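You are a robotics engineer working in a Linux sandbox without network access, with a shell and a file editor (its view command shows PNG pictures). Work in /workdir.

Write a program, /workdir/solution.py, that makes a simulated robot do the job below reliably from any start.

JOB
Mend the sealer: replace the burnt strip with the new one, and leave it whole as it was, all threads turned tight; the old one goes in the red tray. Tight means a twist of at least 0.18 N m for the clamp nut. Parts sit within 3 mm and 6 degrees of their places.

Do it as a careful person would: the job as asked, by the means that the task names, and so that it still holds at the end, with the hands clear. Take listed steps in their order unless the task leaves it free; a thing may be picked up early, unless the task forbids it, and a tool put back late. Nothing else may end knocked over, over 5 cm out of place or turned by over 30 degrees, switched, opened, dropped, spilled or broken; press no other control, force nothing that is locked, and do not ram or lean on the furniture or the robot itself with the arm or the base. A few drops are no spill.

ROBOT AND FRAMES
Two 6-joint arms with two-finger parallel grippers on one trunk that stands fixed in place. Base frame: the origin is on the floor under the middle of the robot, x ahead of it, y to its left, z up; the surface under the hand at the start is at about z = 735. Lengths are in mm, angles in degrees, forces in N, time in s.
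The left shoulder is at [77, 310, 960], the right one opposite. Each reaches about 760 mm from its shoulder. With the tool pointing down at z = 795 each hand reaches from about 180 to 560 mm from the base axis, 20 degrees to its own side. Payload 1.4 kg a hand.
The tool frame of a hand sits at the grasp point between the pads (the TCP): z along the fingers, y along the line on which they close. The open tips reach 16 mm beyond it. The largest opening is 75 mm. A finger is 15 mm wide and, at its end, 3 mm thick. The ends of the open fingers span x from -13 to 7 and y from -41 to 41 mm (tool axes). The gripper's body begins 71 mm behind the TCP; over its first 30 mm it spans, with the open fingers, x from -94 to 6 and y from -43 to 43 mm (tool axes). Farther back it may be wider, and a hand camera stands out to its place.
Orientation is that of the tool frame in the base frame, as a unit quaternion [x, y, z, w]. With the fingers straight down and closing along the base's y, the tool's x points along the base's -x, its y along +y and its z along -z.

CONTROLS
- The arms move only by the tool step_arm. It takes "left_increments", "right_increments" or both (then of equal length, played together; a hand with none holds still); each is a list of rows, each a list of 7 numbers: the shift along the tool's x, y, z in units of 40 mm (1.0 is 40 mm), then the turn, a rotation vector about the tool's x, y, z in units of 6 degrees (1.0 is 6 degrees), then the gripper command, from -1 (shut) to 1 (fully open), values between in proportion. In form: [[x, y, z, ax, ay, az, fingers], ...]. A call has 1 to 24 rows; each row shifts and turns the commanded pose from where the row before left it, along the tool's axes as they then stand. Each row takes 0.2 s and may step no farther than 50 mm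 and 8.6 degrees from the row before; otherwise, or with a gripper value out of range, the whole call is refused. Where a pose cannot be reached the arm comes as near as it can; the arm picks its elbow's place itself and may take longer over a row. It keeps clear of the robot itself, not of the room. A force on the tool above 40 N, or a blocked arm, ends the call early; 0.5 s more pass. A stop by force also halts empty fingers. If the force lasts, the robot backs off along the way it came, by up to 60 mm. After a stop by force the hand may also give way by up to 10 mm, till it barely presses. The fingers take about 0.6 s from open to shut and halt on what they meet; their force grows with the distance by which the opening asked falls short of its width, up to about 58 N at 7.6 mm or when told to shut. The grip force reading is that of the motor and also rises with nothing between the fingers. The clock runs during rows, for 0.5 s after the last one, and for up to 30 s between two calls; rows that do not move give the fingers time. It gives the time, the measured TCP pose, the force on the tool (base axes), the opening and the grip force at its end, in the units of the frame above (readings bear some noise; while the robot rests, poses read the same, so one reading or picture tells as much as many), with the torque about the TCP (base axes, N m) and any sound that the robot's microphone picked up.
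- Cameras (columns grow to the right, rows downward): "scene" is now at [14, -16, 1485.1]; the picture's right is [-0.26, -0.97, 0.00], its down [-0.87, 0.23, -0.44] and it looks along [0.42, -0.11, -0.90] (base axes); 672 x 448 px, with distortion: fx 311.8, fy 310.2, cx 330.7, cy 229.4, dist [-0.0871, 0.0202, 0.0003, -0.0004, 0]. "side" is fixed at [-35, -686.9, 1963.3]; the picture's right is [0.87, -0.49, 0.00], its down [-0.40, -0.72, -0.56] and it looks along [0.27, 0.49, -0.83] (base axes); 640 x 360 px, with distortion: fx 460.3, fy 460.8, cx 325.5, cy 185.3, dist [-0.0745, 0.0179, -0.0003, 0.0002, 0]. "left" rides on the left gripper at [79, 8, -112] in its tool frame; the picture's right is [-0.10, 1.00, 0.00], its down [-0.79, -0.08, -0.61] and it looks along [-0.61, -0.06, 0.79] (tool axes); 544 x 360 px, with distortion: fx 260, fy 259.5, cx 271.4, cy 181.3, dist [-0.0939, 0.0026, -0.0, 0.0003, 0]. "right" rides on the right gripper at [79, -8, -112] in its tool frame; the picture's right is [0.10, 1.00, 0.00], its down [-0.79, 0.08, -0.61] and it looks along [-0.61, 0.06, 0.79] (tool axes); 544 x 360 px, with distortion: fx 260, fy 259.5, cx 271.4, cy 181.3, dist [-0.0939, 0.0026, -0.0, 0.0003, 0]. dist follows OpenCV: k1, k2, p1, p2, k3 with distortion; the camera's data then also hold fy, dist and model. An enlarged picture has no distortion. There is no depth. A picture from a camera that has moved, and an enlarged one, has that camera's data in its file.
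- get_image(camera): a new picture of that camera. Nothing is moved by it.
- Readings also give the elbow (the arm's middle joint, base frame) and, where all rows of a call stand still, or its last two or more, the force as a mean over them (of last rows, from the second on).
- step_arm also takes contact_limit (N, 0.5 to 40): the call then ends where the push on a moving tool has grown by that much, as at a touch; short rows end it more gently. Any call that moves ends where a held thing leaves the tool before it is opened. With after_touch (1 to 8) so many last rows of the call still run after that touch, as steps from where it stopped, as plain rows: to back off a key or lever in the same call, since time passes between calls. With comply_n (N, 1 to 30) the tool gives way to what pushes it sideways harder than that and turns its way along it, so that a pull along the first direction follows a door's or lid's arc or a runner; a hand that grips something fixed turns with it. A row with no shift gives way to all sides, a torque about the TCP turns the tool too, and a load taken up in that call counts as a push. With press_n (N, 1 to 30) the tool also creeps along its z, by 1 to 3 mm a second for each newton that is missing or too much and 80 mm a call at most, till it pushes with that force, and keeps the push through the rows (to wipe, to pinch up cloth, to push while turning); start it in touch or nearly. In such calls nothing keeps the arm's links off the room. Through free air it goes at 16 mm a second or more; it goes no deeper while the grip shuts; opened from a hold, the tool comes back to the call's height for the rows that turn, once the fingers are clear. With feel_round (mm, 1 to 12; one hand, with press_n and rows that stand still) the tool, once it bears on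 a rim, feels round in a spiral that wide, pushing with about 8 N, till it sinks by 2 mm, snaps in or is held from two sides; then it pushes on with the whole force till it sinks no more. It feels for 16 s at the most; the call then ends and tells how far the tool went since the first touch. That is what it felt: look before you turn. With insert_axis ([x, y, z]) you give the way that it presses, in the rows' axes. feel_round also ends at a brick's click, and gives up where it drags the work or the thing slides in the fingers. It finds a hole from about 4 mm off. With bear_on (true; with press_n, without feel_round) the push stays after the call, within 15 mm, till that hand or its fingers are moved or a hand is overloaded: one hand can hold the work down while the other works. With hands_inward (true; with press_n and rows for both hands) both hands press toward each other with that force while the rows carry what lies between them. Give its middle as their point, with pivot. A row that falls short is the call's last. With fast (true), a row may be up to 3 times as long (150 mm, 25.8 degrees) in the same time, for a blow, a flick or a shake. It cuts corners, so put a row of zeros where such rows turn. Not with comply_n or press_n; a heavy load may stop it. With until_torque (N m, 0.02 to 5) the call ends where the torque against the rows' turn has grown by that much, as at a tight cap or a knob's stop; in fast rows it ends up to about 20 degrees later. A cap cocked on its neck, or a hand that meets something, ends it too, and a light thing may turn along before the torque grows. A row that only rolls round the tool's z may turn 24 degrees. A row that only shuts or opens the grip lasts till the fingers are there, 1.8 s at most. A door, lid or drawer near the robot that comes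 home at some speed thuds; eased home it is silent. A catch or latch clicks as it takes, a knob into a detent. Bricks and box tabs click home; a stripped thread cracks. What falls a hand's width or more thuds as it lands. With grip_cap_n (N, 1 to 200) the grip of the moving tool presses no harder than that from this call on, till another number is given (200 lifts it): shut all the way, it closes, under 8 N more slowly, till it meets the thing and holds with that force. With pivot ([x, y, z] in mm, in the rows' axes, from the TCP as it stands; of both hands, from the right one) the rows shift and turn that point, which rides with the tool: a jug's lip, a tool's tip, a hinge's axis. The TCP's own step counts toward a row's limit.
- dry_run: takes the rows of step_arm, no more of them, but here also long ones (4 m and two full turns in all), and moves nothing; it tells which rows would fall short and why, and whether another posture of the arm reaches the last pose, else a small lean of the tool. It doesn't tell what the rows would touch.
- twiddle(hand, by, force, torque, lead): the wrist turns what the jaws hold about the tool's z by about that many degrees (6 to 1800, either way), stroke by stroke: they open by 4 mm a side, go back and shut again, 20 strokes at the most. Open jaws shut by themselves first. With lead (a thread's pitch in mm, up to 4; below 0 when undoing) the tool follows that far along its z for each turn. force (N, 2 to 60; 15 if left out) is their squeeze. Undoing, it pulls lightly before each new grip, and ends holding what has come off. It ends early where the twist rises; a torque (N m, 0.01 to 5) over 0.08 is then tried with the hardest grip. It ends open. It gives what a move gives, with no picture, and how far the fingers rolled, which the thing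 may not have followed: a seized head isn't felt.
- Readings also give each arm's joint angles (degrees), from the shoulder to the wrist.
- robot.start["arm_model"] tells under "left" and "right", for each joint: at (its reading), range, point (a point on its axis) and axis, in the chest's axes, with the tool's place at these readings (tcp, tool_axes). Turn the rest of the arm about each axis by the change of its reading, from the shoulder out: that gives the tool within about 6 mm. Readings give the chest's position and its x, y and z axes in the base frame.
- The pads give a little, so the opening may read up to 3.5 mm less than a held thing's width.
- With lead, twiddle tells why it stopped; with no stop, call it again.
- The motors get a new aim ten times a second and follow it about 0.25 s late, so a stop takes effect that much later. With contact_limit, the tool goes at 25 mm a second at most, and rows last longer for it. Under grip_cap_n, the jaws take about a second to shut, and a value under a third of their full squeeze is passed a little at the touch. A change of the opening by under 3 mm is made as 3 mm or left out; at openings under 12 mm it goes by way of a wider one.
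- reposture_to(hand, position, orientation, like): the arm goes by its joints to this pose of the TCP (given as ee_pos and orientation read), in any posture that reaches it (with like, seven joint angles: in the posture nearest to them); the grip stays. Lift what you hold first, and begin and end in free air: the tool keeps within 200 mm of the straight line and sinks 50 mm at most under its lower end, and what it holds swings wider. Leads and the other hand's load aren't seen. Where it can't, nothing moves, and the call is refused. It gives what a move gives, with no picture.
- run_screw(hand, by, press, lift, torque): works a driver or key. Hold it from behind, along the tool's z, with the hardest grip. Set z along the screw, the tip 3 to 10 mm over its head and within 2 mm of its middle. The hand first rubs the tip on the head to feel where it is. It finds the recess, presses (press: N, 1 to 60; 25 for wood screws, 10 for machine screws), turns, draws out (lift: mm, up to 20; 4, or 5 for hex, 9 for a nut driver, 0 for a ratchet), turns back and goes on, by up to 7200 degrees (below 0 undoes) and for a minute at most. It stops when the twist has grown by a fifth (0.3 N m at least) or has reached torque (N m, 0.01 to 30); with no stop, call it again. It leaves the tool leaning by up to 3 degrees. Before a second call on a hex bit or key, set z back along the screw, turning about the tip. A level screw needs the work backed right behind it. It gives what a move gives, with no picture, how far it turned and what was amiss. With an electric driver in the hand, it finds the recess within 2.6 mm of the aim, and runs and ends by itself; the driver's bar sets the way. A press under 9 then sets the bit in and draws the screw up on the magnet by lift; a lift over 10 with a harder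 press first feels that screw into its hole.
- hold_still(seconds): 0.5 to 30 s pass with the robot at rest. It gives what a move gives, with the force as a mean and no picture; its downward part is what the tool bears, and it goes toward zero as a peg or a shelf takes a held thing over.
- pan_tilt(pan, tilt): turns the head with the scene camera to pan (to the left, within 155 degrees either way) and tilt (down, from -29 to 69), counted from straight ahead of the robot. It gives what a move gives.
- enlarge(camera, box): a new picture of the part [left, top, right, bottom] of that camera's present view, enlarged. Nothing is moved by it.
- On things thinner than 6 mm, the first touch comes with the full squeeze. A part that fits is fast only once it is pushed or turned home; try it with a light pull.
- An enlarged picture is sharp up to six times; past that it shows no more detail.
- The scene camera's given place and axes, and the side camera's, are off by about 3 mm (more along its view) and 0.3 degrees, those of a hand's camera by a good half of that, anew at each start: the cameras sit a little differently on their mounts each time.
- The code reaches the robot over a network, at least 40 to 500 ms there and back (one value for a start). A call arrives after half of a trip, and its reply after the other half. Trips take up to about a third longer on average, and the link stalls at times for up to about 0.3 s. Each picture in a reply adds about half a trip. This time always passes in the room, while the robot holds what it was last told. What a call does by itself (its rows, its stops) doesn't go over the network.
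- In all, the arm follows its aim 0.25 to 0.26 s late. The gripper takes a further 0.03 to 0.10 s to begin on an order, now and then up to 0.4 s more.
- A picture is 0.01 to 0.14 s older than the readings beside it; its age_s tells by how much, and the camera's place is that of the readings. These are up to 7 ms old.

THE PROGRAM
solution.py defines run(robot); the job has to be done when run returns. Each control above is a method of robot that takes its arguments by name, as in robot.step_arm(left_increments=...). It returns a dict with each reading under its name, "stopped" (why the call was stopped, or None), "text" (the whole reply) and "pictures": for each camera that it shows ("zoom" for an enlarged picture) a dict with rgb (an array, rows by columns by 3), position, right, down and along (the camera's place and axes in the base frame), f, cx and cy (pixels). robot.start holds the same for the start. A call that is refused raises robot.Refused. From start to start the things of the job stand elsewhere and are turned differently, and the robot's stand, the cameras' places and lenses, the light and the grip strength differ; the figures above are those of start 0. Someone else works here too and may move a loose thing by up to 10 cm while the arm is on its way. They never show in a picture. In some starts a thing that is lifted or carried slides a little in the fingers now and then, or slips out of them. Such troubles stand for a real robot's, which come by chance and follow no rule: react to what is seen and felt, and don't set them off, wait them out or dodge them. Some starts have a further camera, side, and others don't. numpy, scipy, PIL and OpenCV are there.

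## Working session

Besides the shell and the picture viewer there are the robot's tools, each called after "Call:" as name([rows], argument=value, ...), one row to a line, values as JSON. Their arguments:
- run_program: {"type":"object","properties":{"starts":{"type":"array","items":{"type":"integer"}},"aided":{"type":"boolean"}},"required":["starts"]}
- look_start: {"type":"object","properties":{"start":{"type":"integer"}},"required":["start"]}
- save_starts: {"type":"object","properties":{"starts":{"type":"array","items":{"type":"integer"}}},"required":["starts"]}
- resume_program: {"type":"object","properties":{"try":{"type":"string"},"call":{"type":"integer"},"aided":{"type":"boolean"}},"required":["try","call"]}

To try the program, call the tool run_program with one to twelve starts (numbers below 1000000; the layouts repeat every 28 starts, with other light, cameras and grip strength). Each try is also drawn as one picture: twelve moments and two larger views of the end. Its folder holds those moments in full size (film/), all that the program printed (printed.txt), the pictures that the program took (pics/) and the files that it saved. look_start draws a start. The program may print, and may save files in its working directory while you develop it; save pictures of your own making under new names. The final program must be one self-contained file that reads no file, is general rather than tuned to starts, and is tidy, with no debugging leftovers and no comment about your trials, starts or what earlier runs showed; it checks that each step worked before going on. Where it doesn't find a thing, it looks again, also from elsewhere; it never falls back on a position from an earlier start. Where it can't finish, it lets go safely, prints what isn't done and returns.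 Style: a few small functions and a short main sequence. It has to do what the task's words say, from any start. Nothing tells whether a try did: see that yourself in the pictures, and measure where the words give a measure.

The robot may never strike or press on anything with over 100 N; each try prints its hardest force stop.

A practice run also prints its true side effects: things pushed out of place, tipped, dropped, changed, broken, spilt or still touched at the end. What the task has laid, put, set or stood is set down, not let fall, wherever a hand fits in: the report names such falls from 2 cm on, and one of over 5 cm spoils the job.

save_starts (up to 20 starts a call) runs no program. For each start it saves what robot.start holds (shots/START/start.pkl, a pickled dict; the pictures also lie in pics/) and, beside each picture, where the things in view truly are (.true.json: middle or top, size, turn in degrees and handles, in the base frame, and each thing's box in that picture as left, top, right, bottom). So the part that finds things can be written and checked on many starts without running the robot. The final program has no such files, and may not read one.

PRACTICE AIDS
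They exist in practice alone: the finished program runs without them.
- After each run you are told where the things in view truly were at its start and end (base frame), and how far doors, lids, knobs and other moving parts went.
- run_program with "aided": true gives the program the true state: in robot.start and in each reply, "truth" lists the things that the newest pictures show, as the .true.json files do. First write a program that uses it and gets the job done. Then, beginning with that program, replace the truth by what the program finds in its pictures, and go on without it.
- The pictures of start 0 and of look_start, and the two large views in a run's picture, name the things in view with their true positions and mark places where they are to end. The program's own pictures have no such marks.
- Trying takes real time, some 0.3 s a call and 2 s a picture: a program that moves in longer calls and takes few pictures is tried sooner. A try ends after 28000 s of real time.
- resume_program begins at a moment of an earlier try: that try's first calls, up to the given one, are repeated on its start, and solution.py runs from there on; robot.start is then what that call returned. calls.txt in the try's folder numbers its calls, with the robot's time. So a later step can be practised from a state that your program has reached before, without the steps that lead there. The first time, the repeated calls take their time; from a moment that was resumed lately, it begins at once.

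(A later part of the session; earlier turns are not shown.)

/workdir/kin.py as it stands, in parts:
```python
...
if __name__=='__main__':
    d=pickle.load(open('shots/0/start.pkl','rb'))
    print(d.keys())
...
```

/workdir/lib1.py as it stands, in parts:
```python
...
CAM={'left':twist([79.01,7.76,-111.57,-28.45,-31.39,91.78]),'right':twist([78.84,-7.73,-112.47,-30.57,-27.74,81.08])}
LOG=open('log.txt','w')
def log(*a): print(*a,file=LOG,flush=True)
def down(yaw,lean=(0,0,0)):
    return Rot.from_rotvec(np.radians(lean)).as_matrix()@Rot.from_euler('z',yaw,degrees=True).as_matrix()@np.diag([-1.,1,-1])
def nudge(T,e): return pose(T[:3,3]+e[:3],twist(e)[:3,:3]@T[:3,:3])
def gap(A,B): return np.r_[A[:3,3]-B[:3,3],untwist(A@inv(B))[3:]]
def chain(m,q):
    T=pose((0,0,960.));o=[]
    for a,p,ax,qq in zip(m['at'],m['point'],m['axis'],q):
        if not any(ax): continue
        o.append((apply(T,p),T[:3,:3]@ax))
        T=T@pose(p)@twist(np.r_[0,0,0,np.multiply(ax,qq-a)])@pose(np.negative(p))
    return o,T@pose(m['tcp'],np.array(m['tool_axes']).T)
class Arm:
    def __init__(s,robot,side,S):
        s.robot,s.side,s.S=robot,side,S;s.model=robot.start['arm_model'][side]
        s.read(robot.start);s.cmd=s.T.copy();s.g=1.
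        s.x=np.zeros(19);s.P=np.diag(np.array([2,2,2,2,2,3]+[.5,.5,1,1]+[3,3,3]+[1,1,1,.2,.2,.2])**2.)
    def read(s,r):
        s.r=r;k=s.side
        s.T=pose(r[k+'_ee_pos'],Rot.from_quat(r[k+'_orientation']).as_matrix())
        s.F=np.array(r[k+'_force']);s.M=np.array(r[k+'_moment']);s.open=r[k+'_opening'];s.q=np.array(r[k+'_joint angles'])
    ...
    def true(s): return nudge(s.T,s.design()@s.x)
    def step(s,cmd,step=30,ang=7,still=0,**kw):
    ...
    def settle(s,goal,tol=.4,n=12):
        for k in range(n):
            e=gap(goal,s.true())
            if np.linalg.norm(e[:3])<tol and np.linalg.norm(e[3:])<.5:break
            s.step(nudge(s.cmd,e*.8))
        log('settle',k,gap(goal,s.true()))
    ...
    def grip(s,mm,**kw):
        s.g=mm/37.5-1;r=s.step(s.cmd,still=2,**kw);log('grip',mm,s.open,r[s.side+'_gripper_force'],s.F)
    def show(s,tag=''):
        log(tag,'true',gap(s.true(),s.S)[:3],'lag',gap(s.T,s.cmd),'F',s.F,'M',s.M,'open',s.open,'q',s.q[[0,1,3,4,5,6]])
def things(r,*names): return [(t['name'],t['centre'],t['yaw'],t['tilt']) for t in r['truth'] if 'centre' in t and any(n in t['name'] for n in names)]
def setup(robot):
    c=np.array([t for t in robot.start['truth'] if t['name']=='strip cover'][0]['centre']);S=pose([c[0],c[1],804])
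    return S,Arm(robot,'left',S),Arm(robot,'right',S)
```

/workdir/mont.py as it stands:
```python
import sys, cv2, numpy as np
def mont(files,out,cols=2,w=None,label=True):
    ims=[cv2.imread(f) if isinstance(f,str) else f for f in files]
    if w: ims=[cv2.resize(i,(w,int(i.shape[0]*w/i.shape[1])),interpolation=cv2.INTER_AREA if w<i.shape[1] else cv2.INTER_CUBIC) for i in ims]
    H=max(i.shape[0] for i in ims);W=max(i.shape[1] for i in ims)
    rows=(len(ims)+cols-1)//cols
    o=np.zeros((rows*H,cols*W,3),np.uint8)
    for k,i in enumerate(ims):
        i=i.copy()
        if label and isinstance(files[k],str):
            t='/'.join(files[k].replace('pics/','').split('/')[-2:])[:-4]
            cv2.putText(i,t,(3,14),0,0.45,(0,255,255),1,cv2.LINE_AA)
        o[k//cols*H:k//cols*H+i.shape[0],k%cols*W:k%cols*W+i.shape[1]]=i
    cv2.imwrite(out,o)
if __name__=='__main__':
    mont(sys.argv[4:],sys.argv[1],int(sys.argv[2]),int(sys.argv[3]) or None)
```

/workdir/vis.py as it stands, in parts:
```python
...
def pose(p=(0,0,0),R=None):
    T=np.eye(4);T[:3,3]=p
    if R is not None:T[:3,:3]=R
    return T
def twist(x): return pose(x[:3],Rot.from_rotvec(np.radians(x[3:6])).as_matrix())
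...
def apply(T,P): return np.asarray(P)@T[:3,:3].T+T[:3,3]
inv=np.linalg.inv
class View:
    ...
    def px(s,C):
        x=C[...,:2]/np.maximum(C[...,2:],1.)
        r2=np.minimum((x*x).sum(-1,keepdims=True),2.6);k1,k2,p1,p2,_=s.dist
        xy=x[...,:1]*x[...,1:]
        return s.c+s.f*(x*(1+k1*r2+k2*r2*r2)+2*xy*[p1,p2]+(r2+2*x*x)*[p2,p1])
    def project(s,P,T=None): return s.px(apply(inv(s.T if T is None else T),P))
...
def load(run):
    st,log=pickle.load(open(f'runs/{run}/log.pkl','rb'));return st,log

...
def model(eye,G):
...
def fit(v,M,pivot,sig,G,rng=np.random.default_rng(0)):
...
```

View /workdir/tmp/a.png

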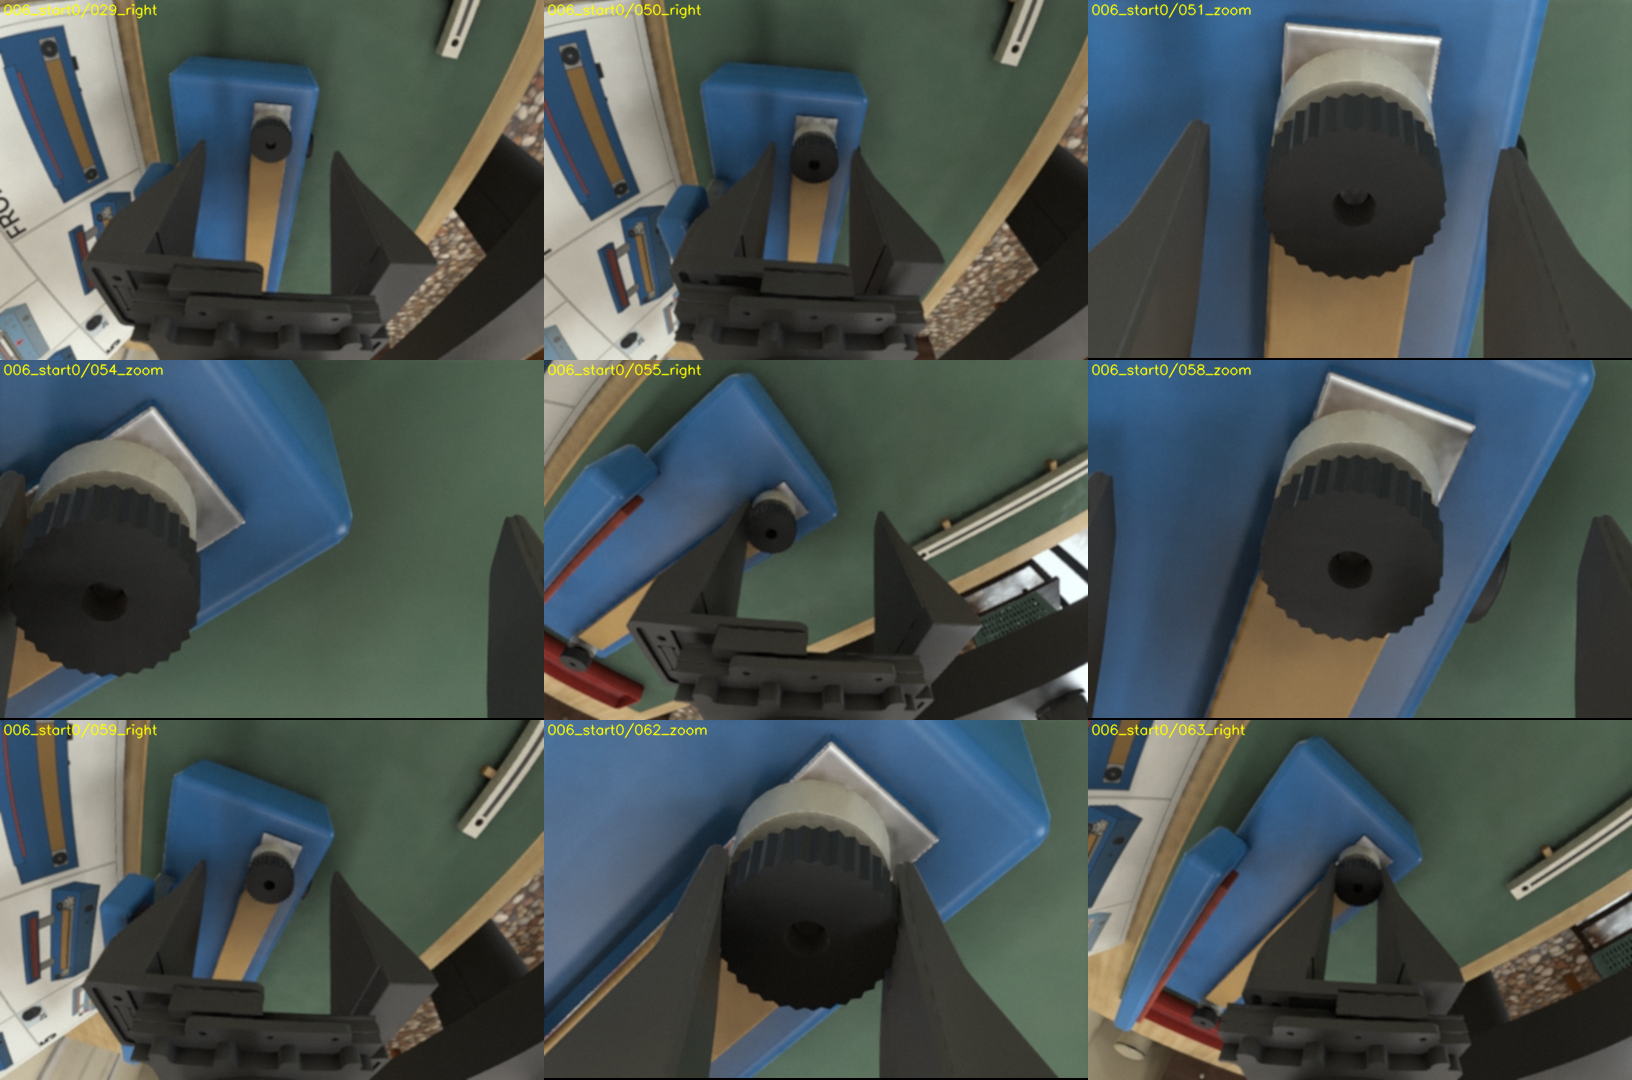

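```bash
cd /workdir; cat > exp.py <<'E'
def run(robot):
    S,L,R=setup(robot)
    R.step(pose((380,-200,960),down(0)))
    R.grip(10)
    R.step(pose((380,-200,960),down(90,(0,0,0))))
    R.step(pose((380,-120,1000),down(90,(0,0,0))))
    R.step(pose((380,-120,1000),down(90,(0,-55,0))))
    R.show()
    r=robot.get_image(camera='scene');v=View(r['pictures']['scene']);u=v.project(apply(R.T,[-40,0,-40]))
    r=robot.enlarge(camera='scene',box=[int(u[0]-75),int(u[1]-50),int(u[0]+75),int(u[1]+50)])
    pickle.dump((R.T,r['pictures']['zoom']),open('f.pkl','wb'))
E
cat vis.py lib1.py exp.py > solution.py
```

```text
(no output)
```

Call:
run_program(starts=[0], aided=true)

```text
start 0: the program ran to its end; ended at 11 s after 7 calls; force stops 0; side effects: none; picture: runs/007_start0/film.png
truly, at the start (base frame, mm): new strip middle [310.0, -320.0, 759.0], turned -90.0 degrees; strip cover middle [445.0, -50.0, 811.0], turned -90.0 degrees; clamp collar middle [445.0, 70.0, 813.0], turned -90.0 degrees; clamp collar middle [445.0, -170.0, 813.0], turned -90.0 degrees; clamp nut middle [445.0, 70.0, 826.0], turned -90.0 degrees; clamp nut middle [445.0, -170.0, 826.0], turned -90.0 degrees; red tray top [415.0, 280.0, 750.0], turned -90.0 degrees; scrap tray middle [415.0, 280.0, 759.0], turned -90.0 degrees
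truly, at the end (base frame, mm): new strip middle [310.0, -320.0, 759.0], turned -90.0 degrees; strip cover middle [445.0, -50.0, 811.0], turned -90.0 degrees; clamp collar middle [445.0, 70.0, 813.0], turned -90.0 degrees; clamp collar middle [445.0, -170.0, 813.0], turned -90.0 degrees; clamp nut middle [445.0, 70.0, 826.0], turned -90.0 degrees; clamp nut middle [445.0, -170.0, 826.0], turned -90.0 degrees; red tray top [415.0, 280.0, 750.0], turned -90.0 degrees; bag sealer middle [462.0, -50.0, 810.0], turned -90.0 degrees; green work board middle [395.0, -50.0, 744.0], turned -90.0 degrees; scrap tray middle [415.0, 280.0, 759.0], turned -90.0 degrees; sealer leaflet middle [673.0, -29.0, 868.0], turned -90.0 degrees
```

```bash
cd /workdir; D=$(ls -d runs/* | tail -1); cat $D/log.txt | head -30; python3 - <<E
from vis import *
T,p=pickle.load(open('$D/f.pkl','rb'));v=View(p);im=cv2.resize(p['rgb'][...,::-1],None,fx=2,fy=2);im=cv2.convertScaleAbs(im,alpha=1.6)
print(apply(inv(T),v.T[:3,3]))
for x in range(-100,21,10):
  for z in range(-104,27,10):
    u=v.project(apply(T,[x,5,z]))*2;cv2.circle(im,(int(u[0]),int(u[1])),3 if x==0 or z==16 else 1,(0,255,255),-1)
cv2.imwrite('tmp/a.png',im)
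E
```

```text
grip 10 10.0 0.0 [-3.5 -1.4 -2.3]
 true [-64.3 -68.8 194.1] lag [ 0.7   1.2  -1.9   0.11  0.46 -0.22] F [ 1.5  2.3 -0.1] M [0.05 0.12 0.  ] open 10.0 q [ 50.6  -4.  124.7  17.7 129.1 -54.6]
[-102.36 -183.58 -581.4 ]
```

View /workdir/tmp/a.png

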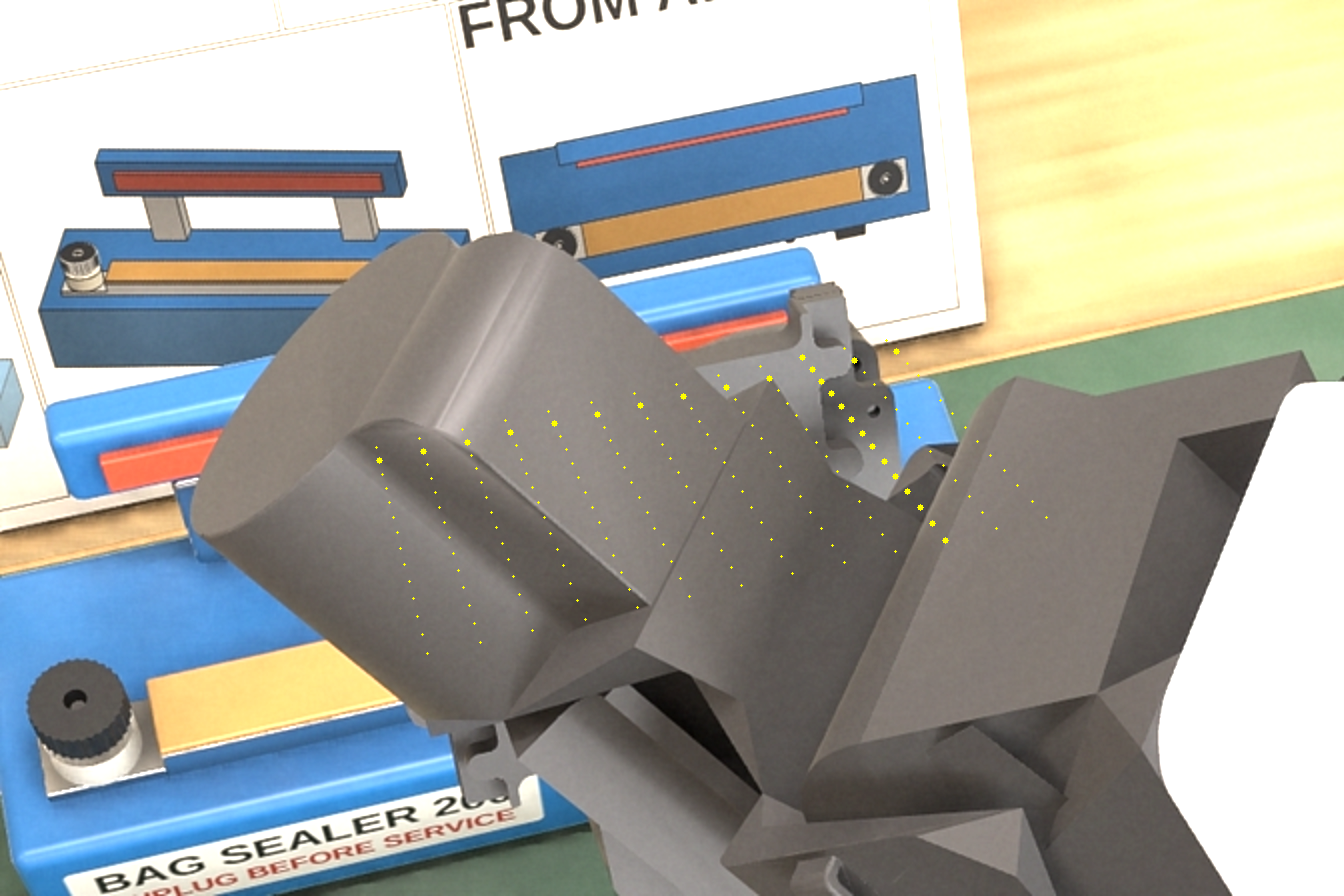

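```bash
cd /workdir; sed -i 's/R.step(pose((380,-120,1000),down(90,(0,-55,0))))/R.step(pose((280,-160,960),down(90,(0,55,0))))/' exp.py; cat vis.py lib1.py exp.py > solution.py
```

```text
(no output)
```

Call:
run_program(starts=[0])

```text
start 0: the program crashed; ended at 0 s after 0 calls; force stops 0; side effects: none; picture: runs/008_start0/film.png
truly, at the start (base frame, mm): new strip middle [310.0, -320.0, 759.0], turned -90.0 degrees; strip cover middle [445.0, -50.0, 811.0], turned -90.0 degrees; clamp collar middle [445.0, 70.0, 813.0], turned -90.0 degrees; clamp collar middle [445.0, -170.0, 813.0], turned -90.0 degrees; clamp nut middle [445.0, 70.0, 826.0], turned -90.0 degrees; clamp nut middle [445.0, -170.0, 826.0], turned -90.0 degrees; red tray top [415.0, 280.0, 750.0], turned -90.0 degrees; scrap tray middle [415.0, 280.0, 759.0], turned -90.0 degrees
truly, at the end (base frame, mm): new strip middle [310.0, -320.0, 759.0], turned -90.0 degrees; strip cover middle [445.0, -50.0, 811.0], turned -90.0 degrees; clamp collar middle [445.0, 70.0, 813.0], turned -90.0 degrees; clamp collar middle [445.0, -170.0, 813.0], turned -90.0 degrees; clamp nut middle [445.0, 70.0, 826.0], turned -90.0 degrees; clamp nut middle [445.0, -170.0, 826.0], turned -90.0 degrees; red tray top [415.0, 280.0, 750.0], turned -90.0 degrees; scrap tray middle [415.0, 280.0, 759.0], turned -90.0 degrees
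Traceback (most recent call last):
  File "solution.py", line 217, in run
    S,L,R=setup(robot)
          ~~~~~^^^^^^^
  File "solution.py", line 214, in setup
    c=np.array([t for t in robot.start['truth'] if t['name']=='strip cover'][0]['centre']);S=pose([c[0],c[1],804])
                           ~~~~~~~~~~~^^^^^^^^^
KeyError: 'truth'
```

Call:
run_program(starts=[0], aided=true)

```text
start 0: the program ran to its end; ended at 10 s after 7 calls; force stops 0; side effects: none; picture: runs/009_start0/film.png
truly, at the start (base frame, mm): new strip middle [310.0, -320.0, 759.0], turned -90.0 degrees; strip cover middle [445.0, -50.0, 811.0], turned -90.0 degrees; clamp collar middle [445.0, 70.0, 813.0], turned -90.0 degrees; clamp collar middle [445.0, -170.0, 813.0], turned -90.0 degrees; clamp nut middle [445.0, 70.0, 826.0], turned -90.0 degrees; clamp nut middle [445.0, -170.0, 826.0], turned -90.0 degrees; red tray top [415.0, 280.0, 750.0], turned -90.0 degrees; scrap tray middle [415.0, 280.0, 759.0], turned -90.0 degrees
truly, at the end (base frame, mm): new strip middle [310.0, -320.0, 759.0], turned -90.0 degrees; strip cover middle [445.0, -50.0, 811.0], turned -90.0 degrees; clamp collar middle [445.0, 70.0, 813.0], turned -90.0 degrees; clamp collar middle [445.0, -170.0, 813.0], turned -90.0 degrees; clamp nut middle [445.0, 70.0, 826.0], turned -90.0 degrees; clamp nut middle [445.0, -170.0, 826.0], turned -90.0 degrees; red tray top [415.0, 280.0, 750.0], turned -90.0 degrees; bag sealer middle [462.0, -50.0, 810.0], turned -90.0 degrees; green work board middle [395.0, -50.0, 744.0], turned -90.0 degrees; scrap tray middle [415.0, 280.0, 759.0], turned -90.0 degrees; sealer leaflet middle [673.0, -29.0, 868.0], turned -90.0 degrees
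```

```bash
cd /workdir; D=$(ls -d runs/* | tail -1); cat $D/log.txt | head -30; python3 - <<E
from vis import *
T,p=pickle.load(open('$D/f.pkl','rb'));v=View(p);im=cv2.resize(p['rgb'][...,::-1],None,fx=1.5,fy=1.5);im=cv2.convertScaleAbs(im,alpha=1.6)
print(apply(inv(T),v.T[:3,3]))
for x in range(-100,21,10):
  for z in range(-104,27,10):
    u=v.project(apply(T,[x,-5,z]))*1.5;cv2.circle(im,(int(u[0]),int(u[1])),3 if x==0 or z==16 else 1,(0,255,255),-1)
cv2.imwrite('tmp/a.png',im)
E
```

```text
grip 10 10.0 0.0 [-3.5 -1.4 -2.3]
 true [-68.3 -72.1 196. ] lag [ 96.7   37.9   40.     0.45 -54.11  -0.04] F [-2.5 -1.7 -1.5] M [ 0.03  0.01 -0.02] open 10.0 q [ 34.7  27.2  66.1  87.2  89.2 -55.4]
[-110.54  369.89 -478.63]
```

View /workdir/tmp/a.png

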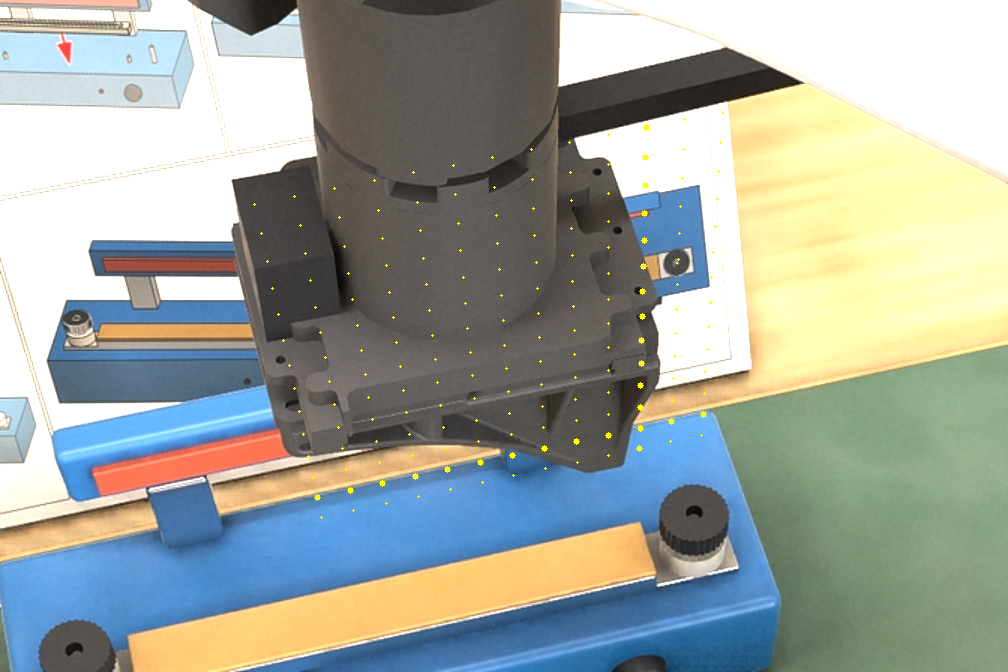

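```bash
cd /workdir; cat > exp.py <<'E'
def run(robot):
    S,L,R=setup(robot)
    R.step(pose((330,-250,960),down(0)))
    R.grip(10)
    R.step(pose((330,-130,1010),down(0,(70,0,0))))
    R.step(pose((330,-130,1010),down(0,(70,0,0)))@twist([0,0,0,0,0,-25]))
    R.show()
    r=robot.get_image(camera='scene');v=View(r['pictures']['scene']);u=v.project(apply(R.T,[-40,0,-40]))
    r=robot.enlarge(camera='scene',box=[int(u[0]-75),int(u[1]-50),int(u[0]+75),int(u[1]+50)])
    pickle.dump((R.T,r['pictures']['zoom']),open('f.pkl','wb'))
E
cat vis.py lib1.py exp.py > solution.py
```

```text
(no output)
```

Call:
run_program(starts=[0], aided=true)

```text
start 0: the program ran to its end; ended at 8 s after 6 calls; force stops 0; side effects: none; picture: runs/010_start0/film.png
truly, at the start (base frame, mm): new strip middle [310.0, -320.0, 759.0], turned -90.0 degrees; strip cover middle [445.0, -50.0, 811.0], turned -90.0 degrees; clamp collar middle [445.0, 70.0, 813.0], turned -90.0 degrees; clamp collar middle [445.0, -170.0, 813.0], turned -90.0 degrees; clamp nut middle [445.0, 70.0, 826.0], turned -90.0 degrees; clamp nut middle [445.0, -170.0, 826.0], turned -90.0 degrees; red tray top [415.0, 280.0, 750.0], turned -90.0 degrees; scrap tray middle [415.0, 280.0, 759.0], turned -90.0 degrees
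truly, at the end (base frame, mm): new strip middle [310.0, -320.0, 759.0], turned -90.0 degrees; strip cover middle [445.0, -50.0, 811.0], turned -90.0 degrees; clamp collar middle [445.0, 70.0, 813.0], turned -90.0 degrees; clamp collar middle [445.0, -170.0, 813.0], turned -90.0 degrees; clamp nut middle [445.0, 70.0, 826.0], turned -90.0 degrees; clamp nut middle [445.0, -170.0, 826.0], turned -90.0 degrees; red tray top [415.0, 280.0, 750.0], turned -90.0 degrees; bag sealer middle [462.0, -50.0, 810.0], turned -90.0 degrees; green work board middle [395.0, -50.0, 744.0], turned -90.0 degrees; scrap tray middle [415.0, 280.0, 759.0], turned -90.0 degrees; sealer leaflet middle [673.0, -29.0, 868.0], turned -90.0 degrees
```

```bash
cd /workdir; D=$(ls -d runs/* | tail -1); cat $D/log.txt | head -30; python3 - <<E
from vis import *
T,p=pickle.load(open('$D/f.pkl','rb'));v=View(p);im=cv2.resize(p['rgb'][...,::-1],None,fx=1.5,fy=1.5);im=cv2.convertScaleAbs(im,alpha=1.6)
print(apply(inv(T),v.T[:3,3]))
for x in range(-100,21,10):
  for z in range(-104,27,10):
    u=v.project(apply(T,[x,-5,z]))*1.5;cv2.circle(im,(int(u[0]),int(u[1])),3 if x==0 or z==16 else 1,(0,255,255),-1)
cv2.imwrite('tmp/a.png',im)
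E
```

```text
grip 10 10.0 0.1 [-0.7  0.  -0.3]
 true [-115.   -81.7  201. ] lag [ 0.   -1.7  -5.   -0.3   0.85 -0.06] F [-0.7  0.3 -1.5] M [-0.03 -0.01 -0.02] open 10.0 q [  3.5   8.1 111.3  51.9  20.6 -14.9]
[ 87.61 576.93 -56.72]
```

View /workdir/tmp/a.png

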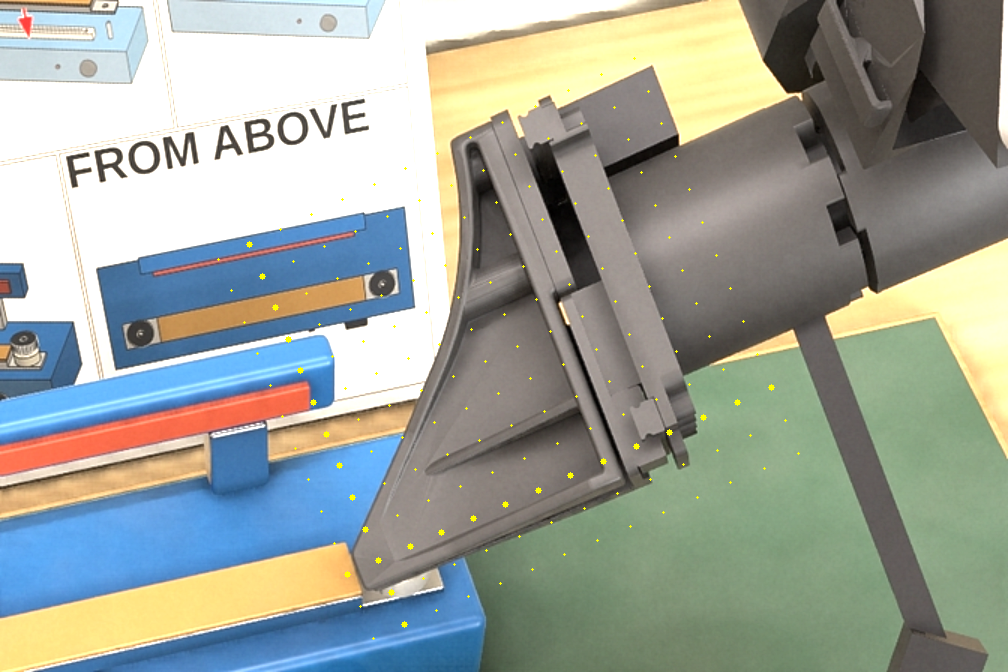

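```bash
cd /workdir
cat > lib2.py <<'E'
def rot(v):
    return cv2.Rodrigues(np.radians(np.array(v,float)))[0]
def twist(x): return pose(x[:3],rot(x[3:6]))
def untwist(T): return np.r_[T[:3,3],np.degrees(cv2.Rodrigues(np.ascontiguousarray(T[:3,:3]))[0][:,0])]
def tipframe(tilt=20): return twist([0,0,16,0,tilt,0])
def at(F,x,y,z,yaw,tilt=20): return F@pose((x,y,z),down(yaw))@inv(tipframe(tilt))
def design(model,q):
    ax,T=chain(model,q);p,a=np.array(ax).transpose(1,0,2);J=np.c_[np.radians(np.cross(a,T[:3,3]-p)),a].T
    lever=(np.cross(apply(T,[-40,0,-130])-p,[0,0,-.01])*a).sum(1)
    return T,J,np.c_[J,(J*lever)[:,1:5],np.eye(6)[:,:3],np.eye(6)]
IDX=[0,1,3,4,5,6]
def solve(model,goal,x,q=None):
    if q is None:
        sg=np.sign(model['point'][0][1]);az=np.degrees(np.arctan2(goal[1,3]-sg*300,goal[0,3]-60));yaw=np.degrees(np.arctan2(-goal[0,1],goal[1,1]))
        q=np.array([-sg*az,30,0,90,55,90,sg*(yaw-az)])
    q=np.array(q,float)
    for k in range(15):
        T,J,A=design(model,q);e=gap(goal,nudge(T,A@x))
        if np.abs(e).max()<.05:break
        q[IDX]+=np.clip(np.linalg.solve(J.T@J+1e-3*np.eye(6),J.T@e),-15,15)
    lim=np.array(model['range'])[IDX];lim[2,0]=20
    margin=np.minimum(q[IDX]-lim[:,0],lim[:,1]-q[IDX]).min() if np.abs(e).max()<.5 else -99
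    return q,nudge(goal,-A@x),margin
E
cat > t4.py <<'E'
exec(open('vis.py').read());exec(open('lib1.py').read().replace("'log.txt'","'tmp/log.txt'"));exec(open('lib2.py').read())
M=pickle.load(open('shots/0/start.pkl','rb'))['arm_model'];x=np.zeros(19)
def rng(side,c,p,tilt=20,m=9):
    S=pose((*c,804));ok=[y for y in range(-170,171,5) if solve(M[side],at(S,*p,y,tilt),x)[2]>m]
    o=[];
    for y in ok:
        if o and y-o[-1][1]==5:o[-1][1]=y
        else:o.append([y,y])
    return o
for c in [(445,-50),(395,50),(495,-50),(445,0),(445,-150),(495,-100),(395,-150),(495,0)]:
    print(c,'Lnut',rng('left',c,(0,120,20)),rng('left',c,(0,120,65)),'Rnut',rng('right',c,(0,-120,20)),rng('right',c,(0,-120,65)),'mid',rng('right',c,(0,-45,50)),'new',rng('right',c,(-135,-315,-45)),'tray',rng('left',c,(-60,330,-50)),rng('right',c,(-75,330,-20)),'Lmid',rng('left',c,(0,60,40)))
E
python3 t4.py
```

```text
(445, -50) Lnut [[-135, 70]] [[-135, 70]] Rnut [[-85, 120]] [[-85, 120]] mid [[-75, 130]] new [[-115, 85]] tray [[-105, 100]] [] Lmid [[-135, 60]]
(395, 50) Lnut [[-125, 80]] [[-125, 80]] Rnut [[-70, 135]] [[-70, 135]] mid [[-60, 145]] new [[-90, 110]] tray [[-85, 120]] [] Lmid [[-130, 75]]
(495, -50) Lnut [[-125, 70]] [[-110, 55]] Rnut [[-85, 120]] [[-85, 115]] mid [[-65, 120]] new [[-115, 90]] tray [[-105, 100]] [] Lmid [[-105, 35]]
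(445, 0) Lnut [[-130, 80]] [[-130, 80]] Rnut [[-80, 130]] [[-80, 130]] mid [[-70, 135]] new [[-105, 95]] tray [[-95, 105]] [] Lmid [[-135, 70]]
(445, -150) Lnut [[-130, 45]] [[-115, 30]] Rnut [[-100, 105]] [[-100, 105]] mid [[-85, 120]] new [[-135, 70]] tray [[-120, 80]] [[50, 60]] Lmid [[-80, -10]]
(495, -100) Lnut [[-115, 50]] [[-100, 35]] Rnut [[-90, 115]] [[-90, 115]] mid [[-80, 120]] new [[-125, 80]] tray [[-115, 90]] [] Lmid [[-65, -10]]
(395, -150) Lnut [[-150, 60]] [[-135, 45]] Rnut [[-95, 105]] [[-95, 105]] mid [[-85, 120]] new [[-140, 60]] tray [[-125, 80]] [[0, 120]] Lmid [[-125, 30]]
(495, 0) Lnut [[-125, 80]] [[-115, 70]] Rnut [[-80, 125]] [[-70, 115]] mid [[-50, 110]] new [[-105, 100]] tray [[-100, 105]] [] Lmid [[-115, 60]]
```

```bash
cd /workdir; cat >> lib2.py <<'E'
FINGER=np.array([(6.5,0,16),(-6,0,16),(6.5,3.5,16),(-6,3.5,16),(7,24,-56),(-95,24,-56),(7,0,-71),(-95,0,-71),(-55,0,-30),(7,24,-71)])
def handview(pic,side,opening=75):
    v=View(pic);m=np.ones((360,544),np.uint8)
    for sg in(-1,1):
        cv2.fillConvexPoly(m,cv2.convexHull(v.px(apply(inv(CAM[side]),(FINGER+[0,opening/2,0])*[1,sg,1])).astype(np.int32)),0)
    m[262:,100:445]=0;m=cv2.erode(m,np.ones((9,9)));m[[0,-1]]=0;m[:,[0,-1]]=0;v.free=m.astype(np.float32);return v
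class Arm(Arm):
    def design(s): return design(s.model,s.q)[2]
    def play(s,poses,grips=None,**kw):
        rows=[];c=s.cmd;T0=s.T;cs=[]
        for i,T in enumerate(poses):
            d=untwist(inv(c)@T);c=T
            if grips is not None:s.g=grips[i]/37.5-1
            rows.append([*map(float,d[:3]/40),*map(float,d[3:]/6),s.g])
        for i in range(0,len(rows),24):
            r=s.robot.step_arm(**{s.side+'_increments':rows[i:i+24]},**kw)
            ex={k:v for k,v in r.items() if not k.startswith(('left','right','chest','head','clock','text','truth','pictures')) and v}
            if ex:log('EXTRA',ex)
            if r['stopped']:break
        s.cmd=c;s.read(r)
        m=min(1,np.linalg.norm(gap(s.T,T0))/15)
        s.P[13:,13:]+=m*np.diag([.7,.7,.5,.12,.12,.15])**2
        return r
    def path(s,goals):
        q=s.q;out=[]
        for g in goals:
            q,T,m=solve(s.model,g,s.x,q);out.append(T)
        return out
    def go(s,goal,step=30,**kw):
        q,T,m=solve(s.model,goal,s.x)
        if m<0:log('unreachable',q)
        D=pose(R=down(0));a,b=untwist(s.cmd@D),untwist(T@D)
        n=int(max(1,np.ceil(np.linalg.norm((b-a)[:3])/step),np.ceil(np.linalg.norm((b-a)[3:])/7.5)))
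        return s.play([twist(x)@D for x in np.linspace(a,b,n+1)[1:]],**kw)
    def look(s):
        r=s.robot.get_image(camera=s.side);v=handview(r['pictures'][s.side],s.side,s.open);A=s.design();T=s.true();cov=A@s.P@A.T
        f=fit(v,inv(T@CAM[s.side])@s.S,apply(inv(s.S),T[:3,3]),np.sqrt(np.diag(cov))*1.5,G)
        e=gap(s.S@inv(f['M'])@inv(CAM[s.side]),T);K=s.P@A.T@inv(cov+f['cov']);s.x=s.x+K@e;s.P=s.P-K@A@s.P
        log('look',e,(f['ok']&(abs(f['r'])<1)).sum(),'tip',s.tip());s.truth=r
        return v
    def tip(s): return gap(s.true()@tipframe(),s.S@pose((0,0,0),down(0)))[:3]
    def zoom(s,box=(200,100,344,195)):
        r=s.robot.enlarge(camera=s.side,box=list(box));s.truth=r;return r
    def show(s,tag=''):
        log(tag,'tip',s.tip(),'lag',gap(s.T,s.cmd),'F',s.F,'M',s.M,'open',s.open)
E
cat > exp.py <<'E'
def run(robot):
    S,L,R=setup(robot)
    R.g=42/37.5-1
    R.go(at(S,-30,-120,110,20));R.look()
    R.go(at(S,0,-120,60,80));R.look()
    a,b=-40,80;z=20
    R.go(at(S,0,-120,45,a));R.settle(at(S,0,-120,45,a));R.look()
    R.go(at(S,0,-120,z,a),step=8);R.settle(at(S,0,-120,z,a));R.look();R.zoom()
    for k in range(14):
        R.grip(0,grip_cap_n=30);R.show('shut')
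        R.play(R.path([at(S,0,-120,z,y) for y in np.linspace(a,b,16)[1:]]));R.show('turned')
        R.look();log(things(R.truth,'nut'))
        c=R.cmd;R.step(nudge(c,np.r_[0,0,12,0,0,0.]));R.show('pull')
        if R.tip()[2]>z+6:break
        R.step(c)
        R.grip(42);R.show('open')
        z=20+[t for t in things(R.truth,'nut') if t[1][1]<S[1,3]][0][1][2]-826
        R.play(R.path([at(S,0,-120,z,y) for y in np.linspace(b,a,16)[1:]]));R.show('back')
        R.settle(at(S,0,-120,z,a),tol=1)
    R.zoom();R.look()
E
cat vis.py lib1.py lib2.py exp.py > solution.py
```

```text
(no output)
```

Call:
run_program(starts=[0], aided=true)

```text
start 0: the program ran to its end; ended at 227 s after 155 calls; force stops 0; side effects: none; picture: runs/011_start0/film.png
truly, at the start (base frame, mm): new strip middle [310.0, -320.0, 759.0], turned -90.0 degrees; strip cover middle [445.0, -50.0, 811.0], turned -90.0 degrees; clamp collar middle [445.0, 70.0, 813.0], turned -90.0 degrees; clamp collar middle [445.0, -170.0, 813.0], turned -90.0 degrees; clamp nut middle [445.0, 70.0, 826.0], turned -90.0 degrees; clamp nut middle [445.0, -170.0, 826.0], turned -90.0 degrees; red tray top [415.0, 280.0, 750.0], turned -90.0 degrees; scrap tray middle [415.0, 280.0, 759.0], turned -90.0 degrees
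truly, at the end (base frame, mm): new strip middle [310.0, -320.0, 759.0], turned -90.0 degrees; strip cover middle [445.0, -50.0, 811.0], turned -90.0 degrees; clamp collar middle [445.0, 70.0, 813.0], turned -90.0 degrees; clamp collar middle [445.0, -170.0, 813.0], turned -90.0 degrees; clamp nut middle [445.0, 70.0, 826.0], turned -90.0 degrees; clamp nut middle [445.0, -170.0, 831.0], turned 156.0 degrees; red tray top [415.0, 280.0, 750.0], turned -90.0 degrees; bag sealer middle [462.0, -50.0, 810.0], turned -90.0 degrees; green work board middle [395.0, -50.0, 744.0], turned -90.0 degrees; sealer leaflet middle [673.0, -29.0, 868.0], turned -90.0 degrees; scrap tray middle [415.0, 280.0, 759.0], turned -90.0 degrees
```

```bash
cd /workdir; D=$(ls -d runs/* | tail -1); head -38 $D/log.txt | cut -c1-170; grep 'clamp nut' $D/log.txt | cut -c50-; tail -12 $D/log.txt| cut -c1-170;  python3 mont.py tmp/a.png 3 0 $(ls $D/pics/*.png | sed -n '7,10p') $(ls $D/pics/*.png | tail -2)
```

```text
look [-2.49  2.52  7.06  0.92 -2.95  0.33] 244 tip [ -36.99 -119.54  118.58]
look [-1.39 -1.94 -5.53 -0.29 -0.1  -0.  ] 170 tip [  -2.63 -120.58   56.46]
settle 11 [ 1.48  0.69  1.11  0.17 -0.47 -0.06]
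look [-0.75  3.86  0.16 -0.12  0.26 -0.08] 155 tip [  -2.32 -117.29   43.89]
settle 11 [-0.23 -0.81  0.66 -0.19  0.09 -0.04]
look [-0.11 -0.42  0.04 -0.15  0.1  -0.12] 128 tip [   0.13 -119.62   19.37]
grip 0 25.6 28.4 [0.8 0.8 0.5]
shut tip [   1.08 -119.     19.89] lag [-0.52  1.68 -4.2   0.38  0.07  0.2 ] F [0.8 0.8 0.5] M [ 0.14 -0.08  0.03] open 25.6
turned tip [  -0.85 -116.45   19.8 ] lag [-0.88  3.4  -0.36  0.39 -0.35 -0.09] F [-5.9 -0.2 -0.8] M [ 0.05  0.1  -0.07] open 25.6
look [ 0.46 -2.49  0.13  0.25 -0.24  0.03] 116 tip [  -0.22 -118.63   19.92]
[('clamp nut', [445.0, 70.0, 826.0], -90.0, 0), ('clamp nut', [445.0, -170.0, 827.0], 31.0, 0)]
pull tip [  -0.98 -118.96   20.45] lag [ -1.58   3.1  -11.76   0.33  -0.13   0.11] F [-6.2 -0.6 -6.6] M [-0.02  0.04 -0.05] open 25.6
grip 42 41.6 0.1 [ 0.3  0.5 -1.1]
open tip [  -0.12 -118.43   20.1 ] lag [-0.78  3.6  -0.16  0.39 -0.4   0.22] F [ 0.3  0.5 -1.1] M [ 0.03  0.   -0.02] open 41.6
back tip [  -1.09 -120.2    22.92] lag [-1.14 -0.31  1.87  0.65 -0.07  0.2 ] F [-5.9 -2.8  0.2] M [ 0.09 -0.01  0.06] open 41.6
settle 1 [ 0.64  0.2   0.02  0.06 -0.06 -0.22]
grip 0 25.6 27.9 [-2.6 -2.9  0. ]
shut tip [   0.33 -119.85   21.66] lag [-0.54 -0.11  2.23  0.39 -0.03 -0.11] F [-2.6 -2.9  0. ] M [ 0.15 -0.13  0.  ] open 25.6
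turned tip [  -0.38 -119.64   21.78] lag [-0.54  0.34  0.64  0.01 -0.54 -0.38] F [-5.  -0.4 -1. ] M [-0.05  0.29 -0.12] open 25.6
look [-0.25 -0.79 -0.25  0.2  -0.13  0.03] 116 tip [  -0.54 -120.3    21.58]
[('clamp nut', [445.0, 70.0, 826.0], -90.0, 0), ('clamp nut', [445.0, -170.0, 827.0], 151.0, 0)]
pull tip [  -1.54 -120.71   22.04] lag [ -1.44  -0.06 -10.86  -0.04  -0.38   0.14] F [-5.5 -0.6 -6.5] M [ 0.    0.14 -0.1 ] open 25.6
grip 42 41.6 0.0 [-3.4 -0.7 -0.8]
open tip [  -1.33 -120.67   21.65] lag [-1.24 -0.06  0.74  0.12 -0.39  0.13] F [-3.4 -0.7 -0.8] M [ 0.01 -0.03  0.  ] open 41.6
back tip [  -0.42 -120.4    22.99] lag [-0.46 -0.41  1.93  0.17 -0.19  0.03] F [-0.8 -1.1 -0.4] M [ 0.04 -0.01  0.08] open 41.6
settle 3 [ 0.26 -0.67 -0.54 -0.24 -0.02 -0.03]
grip 0 25.6 27.8 [-2.9 -2.6  0.1]
shut tip [  -0.05 -120.53   21.32] lag [-1.42 -0.43  2.62  0.31 -0.09 -0.01] F [-2.9 -2.6  0.1] M [ 0.13 -0.06  0.02] open 25.6
turned tip [  -0.74 -120.14   21.54] lag [-0.94 -0.12  0.41 -0.27 -0.65 -0.43] F [-4.  -0.7 -0.7] M [-0.06  0.1  -0.02] open 25.6
look [ 0.1  -0.35 -0.23  0.02 -0.02 -0.16] 112 tip [  -0.61 -120.47   21.32]
[('clamp nut', [445.0, 70.0, 826.0], -90.0, 0), ('clamp nut', [445.0, -170.0, 827.0], -87.0, 0)]
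pull tip [  -1.44 -120.7    21.88] lag [ -1.74  -0.32 -10.99  -0.35  -0.61  -0.17] F [-2.6  0.8 -6.9] M [-0.06  0.08 -0.1 ] open 25.6
grip 42 41.6 0.0 [-1.2 -0.4 -0.5]
open tip [  -1.42 -120.14   21.6 ] lag [-1.64  0.18  0.71 -0.08 -0.4  -0.06] F [-1.2 -0.4 -0.5] M [-0.03 -0.03 -0.02] open 41.6
back tip [  -1.3  -119.76   21.55] lag [-1.36  0.16  0.51  0.4  -0.14  0.16] F [-5.  -3.9 -0.7] M [0.08 0.   0.11] open 41.6
settle 1 [ 0.76 -0.13 -0.38 -0.38  0.14 -0.18]
grip 0 25.6 27.5 [-3.  -3.1  0.6]
shut tip [  -0.66 -120.32   21.28] lag [-1.74 -0.23  0.76  0.42 -0.03  0.25] F [-3.  -3.1  0.6] M [ 0.09 -0.08  0.04] open 25.6
'clamp nut', [445.0, -170.0, 827.0], 31.0, 0)]
'clamp nut', [445.0, -170.0, 827.0], 151.0, 0)]
'clamp nut', [445.0, -170.0, 827.0], -87.0, 0)]
'clamp nut', [445.0, -170.0, 828.0], 33.0, 0)]
'clamp nut', [445.0, -170.0, 828.0], 154.0, 0)]
'clamp nut', [445.0, -170.0, 828.0], -86.0, 0)]
'clamp nut', [445.0, -170.0, 829.0], 35.0, 0)]
'clamp nut', [445.0, -170.0, 829.0], 155.0, 0)]
'clamp nut', [445.0, -170.0, 829.0], -85.0, 0)]
'clamp nut', [445.0, -170.0, 830.0], 35.0, 0)]
'clamp nut', [445.0, -170.0, 830.0], 156.0, 0)]
'clamp nut', [445.0, -170.0, 830.0], -84.0, 0)]
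'clamp nut', [445.0, -170.0, 831.0], 36.0, 0)]
'clamp nut', [445.0, -170.0, 831.0], 156.0, 0)]
settle 1 [-0.03 -0.43 -0.5  -0.01 -0.12 -0.12]
grip 0 25.6 28.2 [-0.5  0.   1. ]
shut tip [  -1.03 -120.11   25.13] lag [-0.92  0.3   2.05  0.3   0.23  0.07] F [-0.5  0.   1. ] M [ 0.05  0.03 -0.01] open 25.6
turned tip [  -0.89 -121.44   25.48] lag [-0.93 -1.27  0.51 -0.92 -0.17 -0.04] F [-0.9 -0.8 -0.4] M [-0.11 -0.05 -0.07] open 25.6
look [-0.07 -0.09 -0.12 -0.01 -0.04 -0.14] 117 tip [  -0.92 -121.53   25.35]
[('clamp nut', [445.0, 70.0, 826.0], -90.0, 0), ('clamp nut', [445.0, -170.0, 831.0], 156.0, 0)]
pull tip [  -1.45 -121.63   25.59] lag [ -1.43  -1.37 -11.19  -0.92  -0.02   0.07] F [-5.7 -0.9 -6.9] M [-0.13  0.06 -0.14] open 25.6
grip 42 41.6 0.0 [-2.5 -0.4 -0.2]
open tip [  -0.76 -120.32   25.97] lag [-0.73 -0.17  1.11 -0.43 -0.08  0.14] F [-2.5 -0.4 -0.2] M [-0.02 -0.05 -0.04] open 41.6
back tip [   0.99 -120.22   27.39] lag [ 0.9  -0.26  2.29  0.32 -0.39 -0.03] F [-6.6 -3.2 -0.1] M [-0.02 -0.03  0.05] open 41.6
settle 1 [ 0.21 -0.44 -0.72 -0.17  0.09 -0.04]
look [ 0.15  2.11  0.74 -0.25 -0.05 -0.01] 144 tip [   0.07 -117.77   26.37]
```

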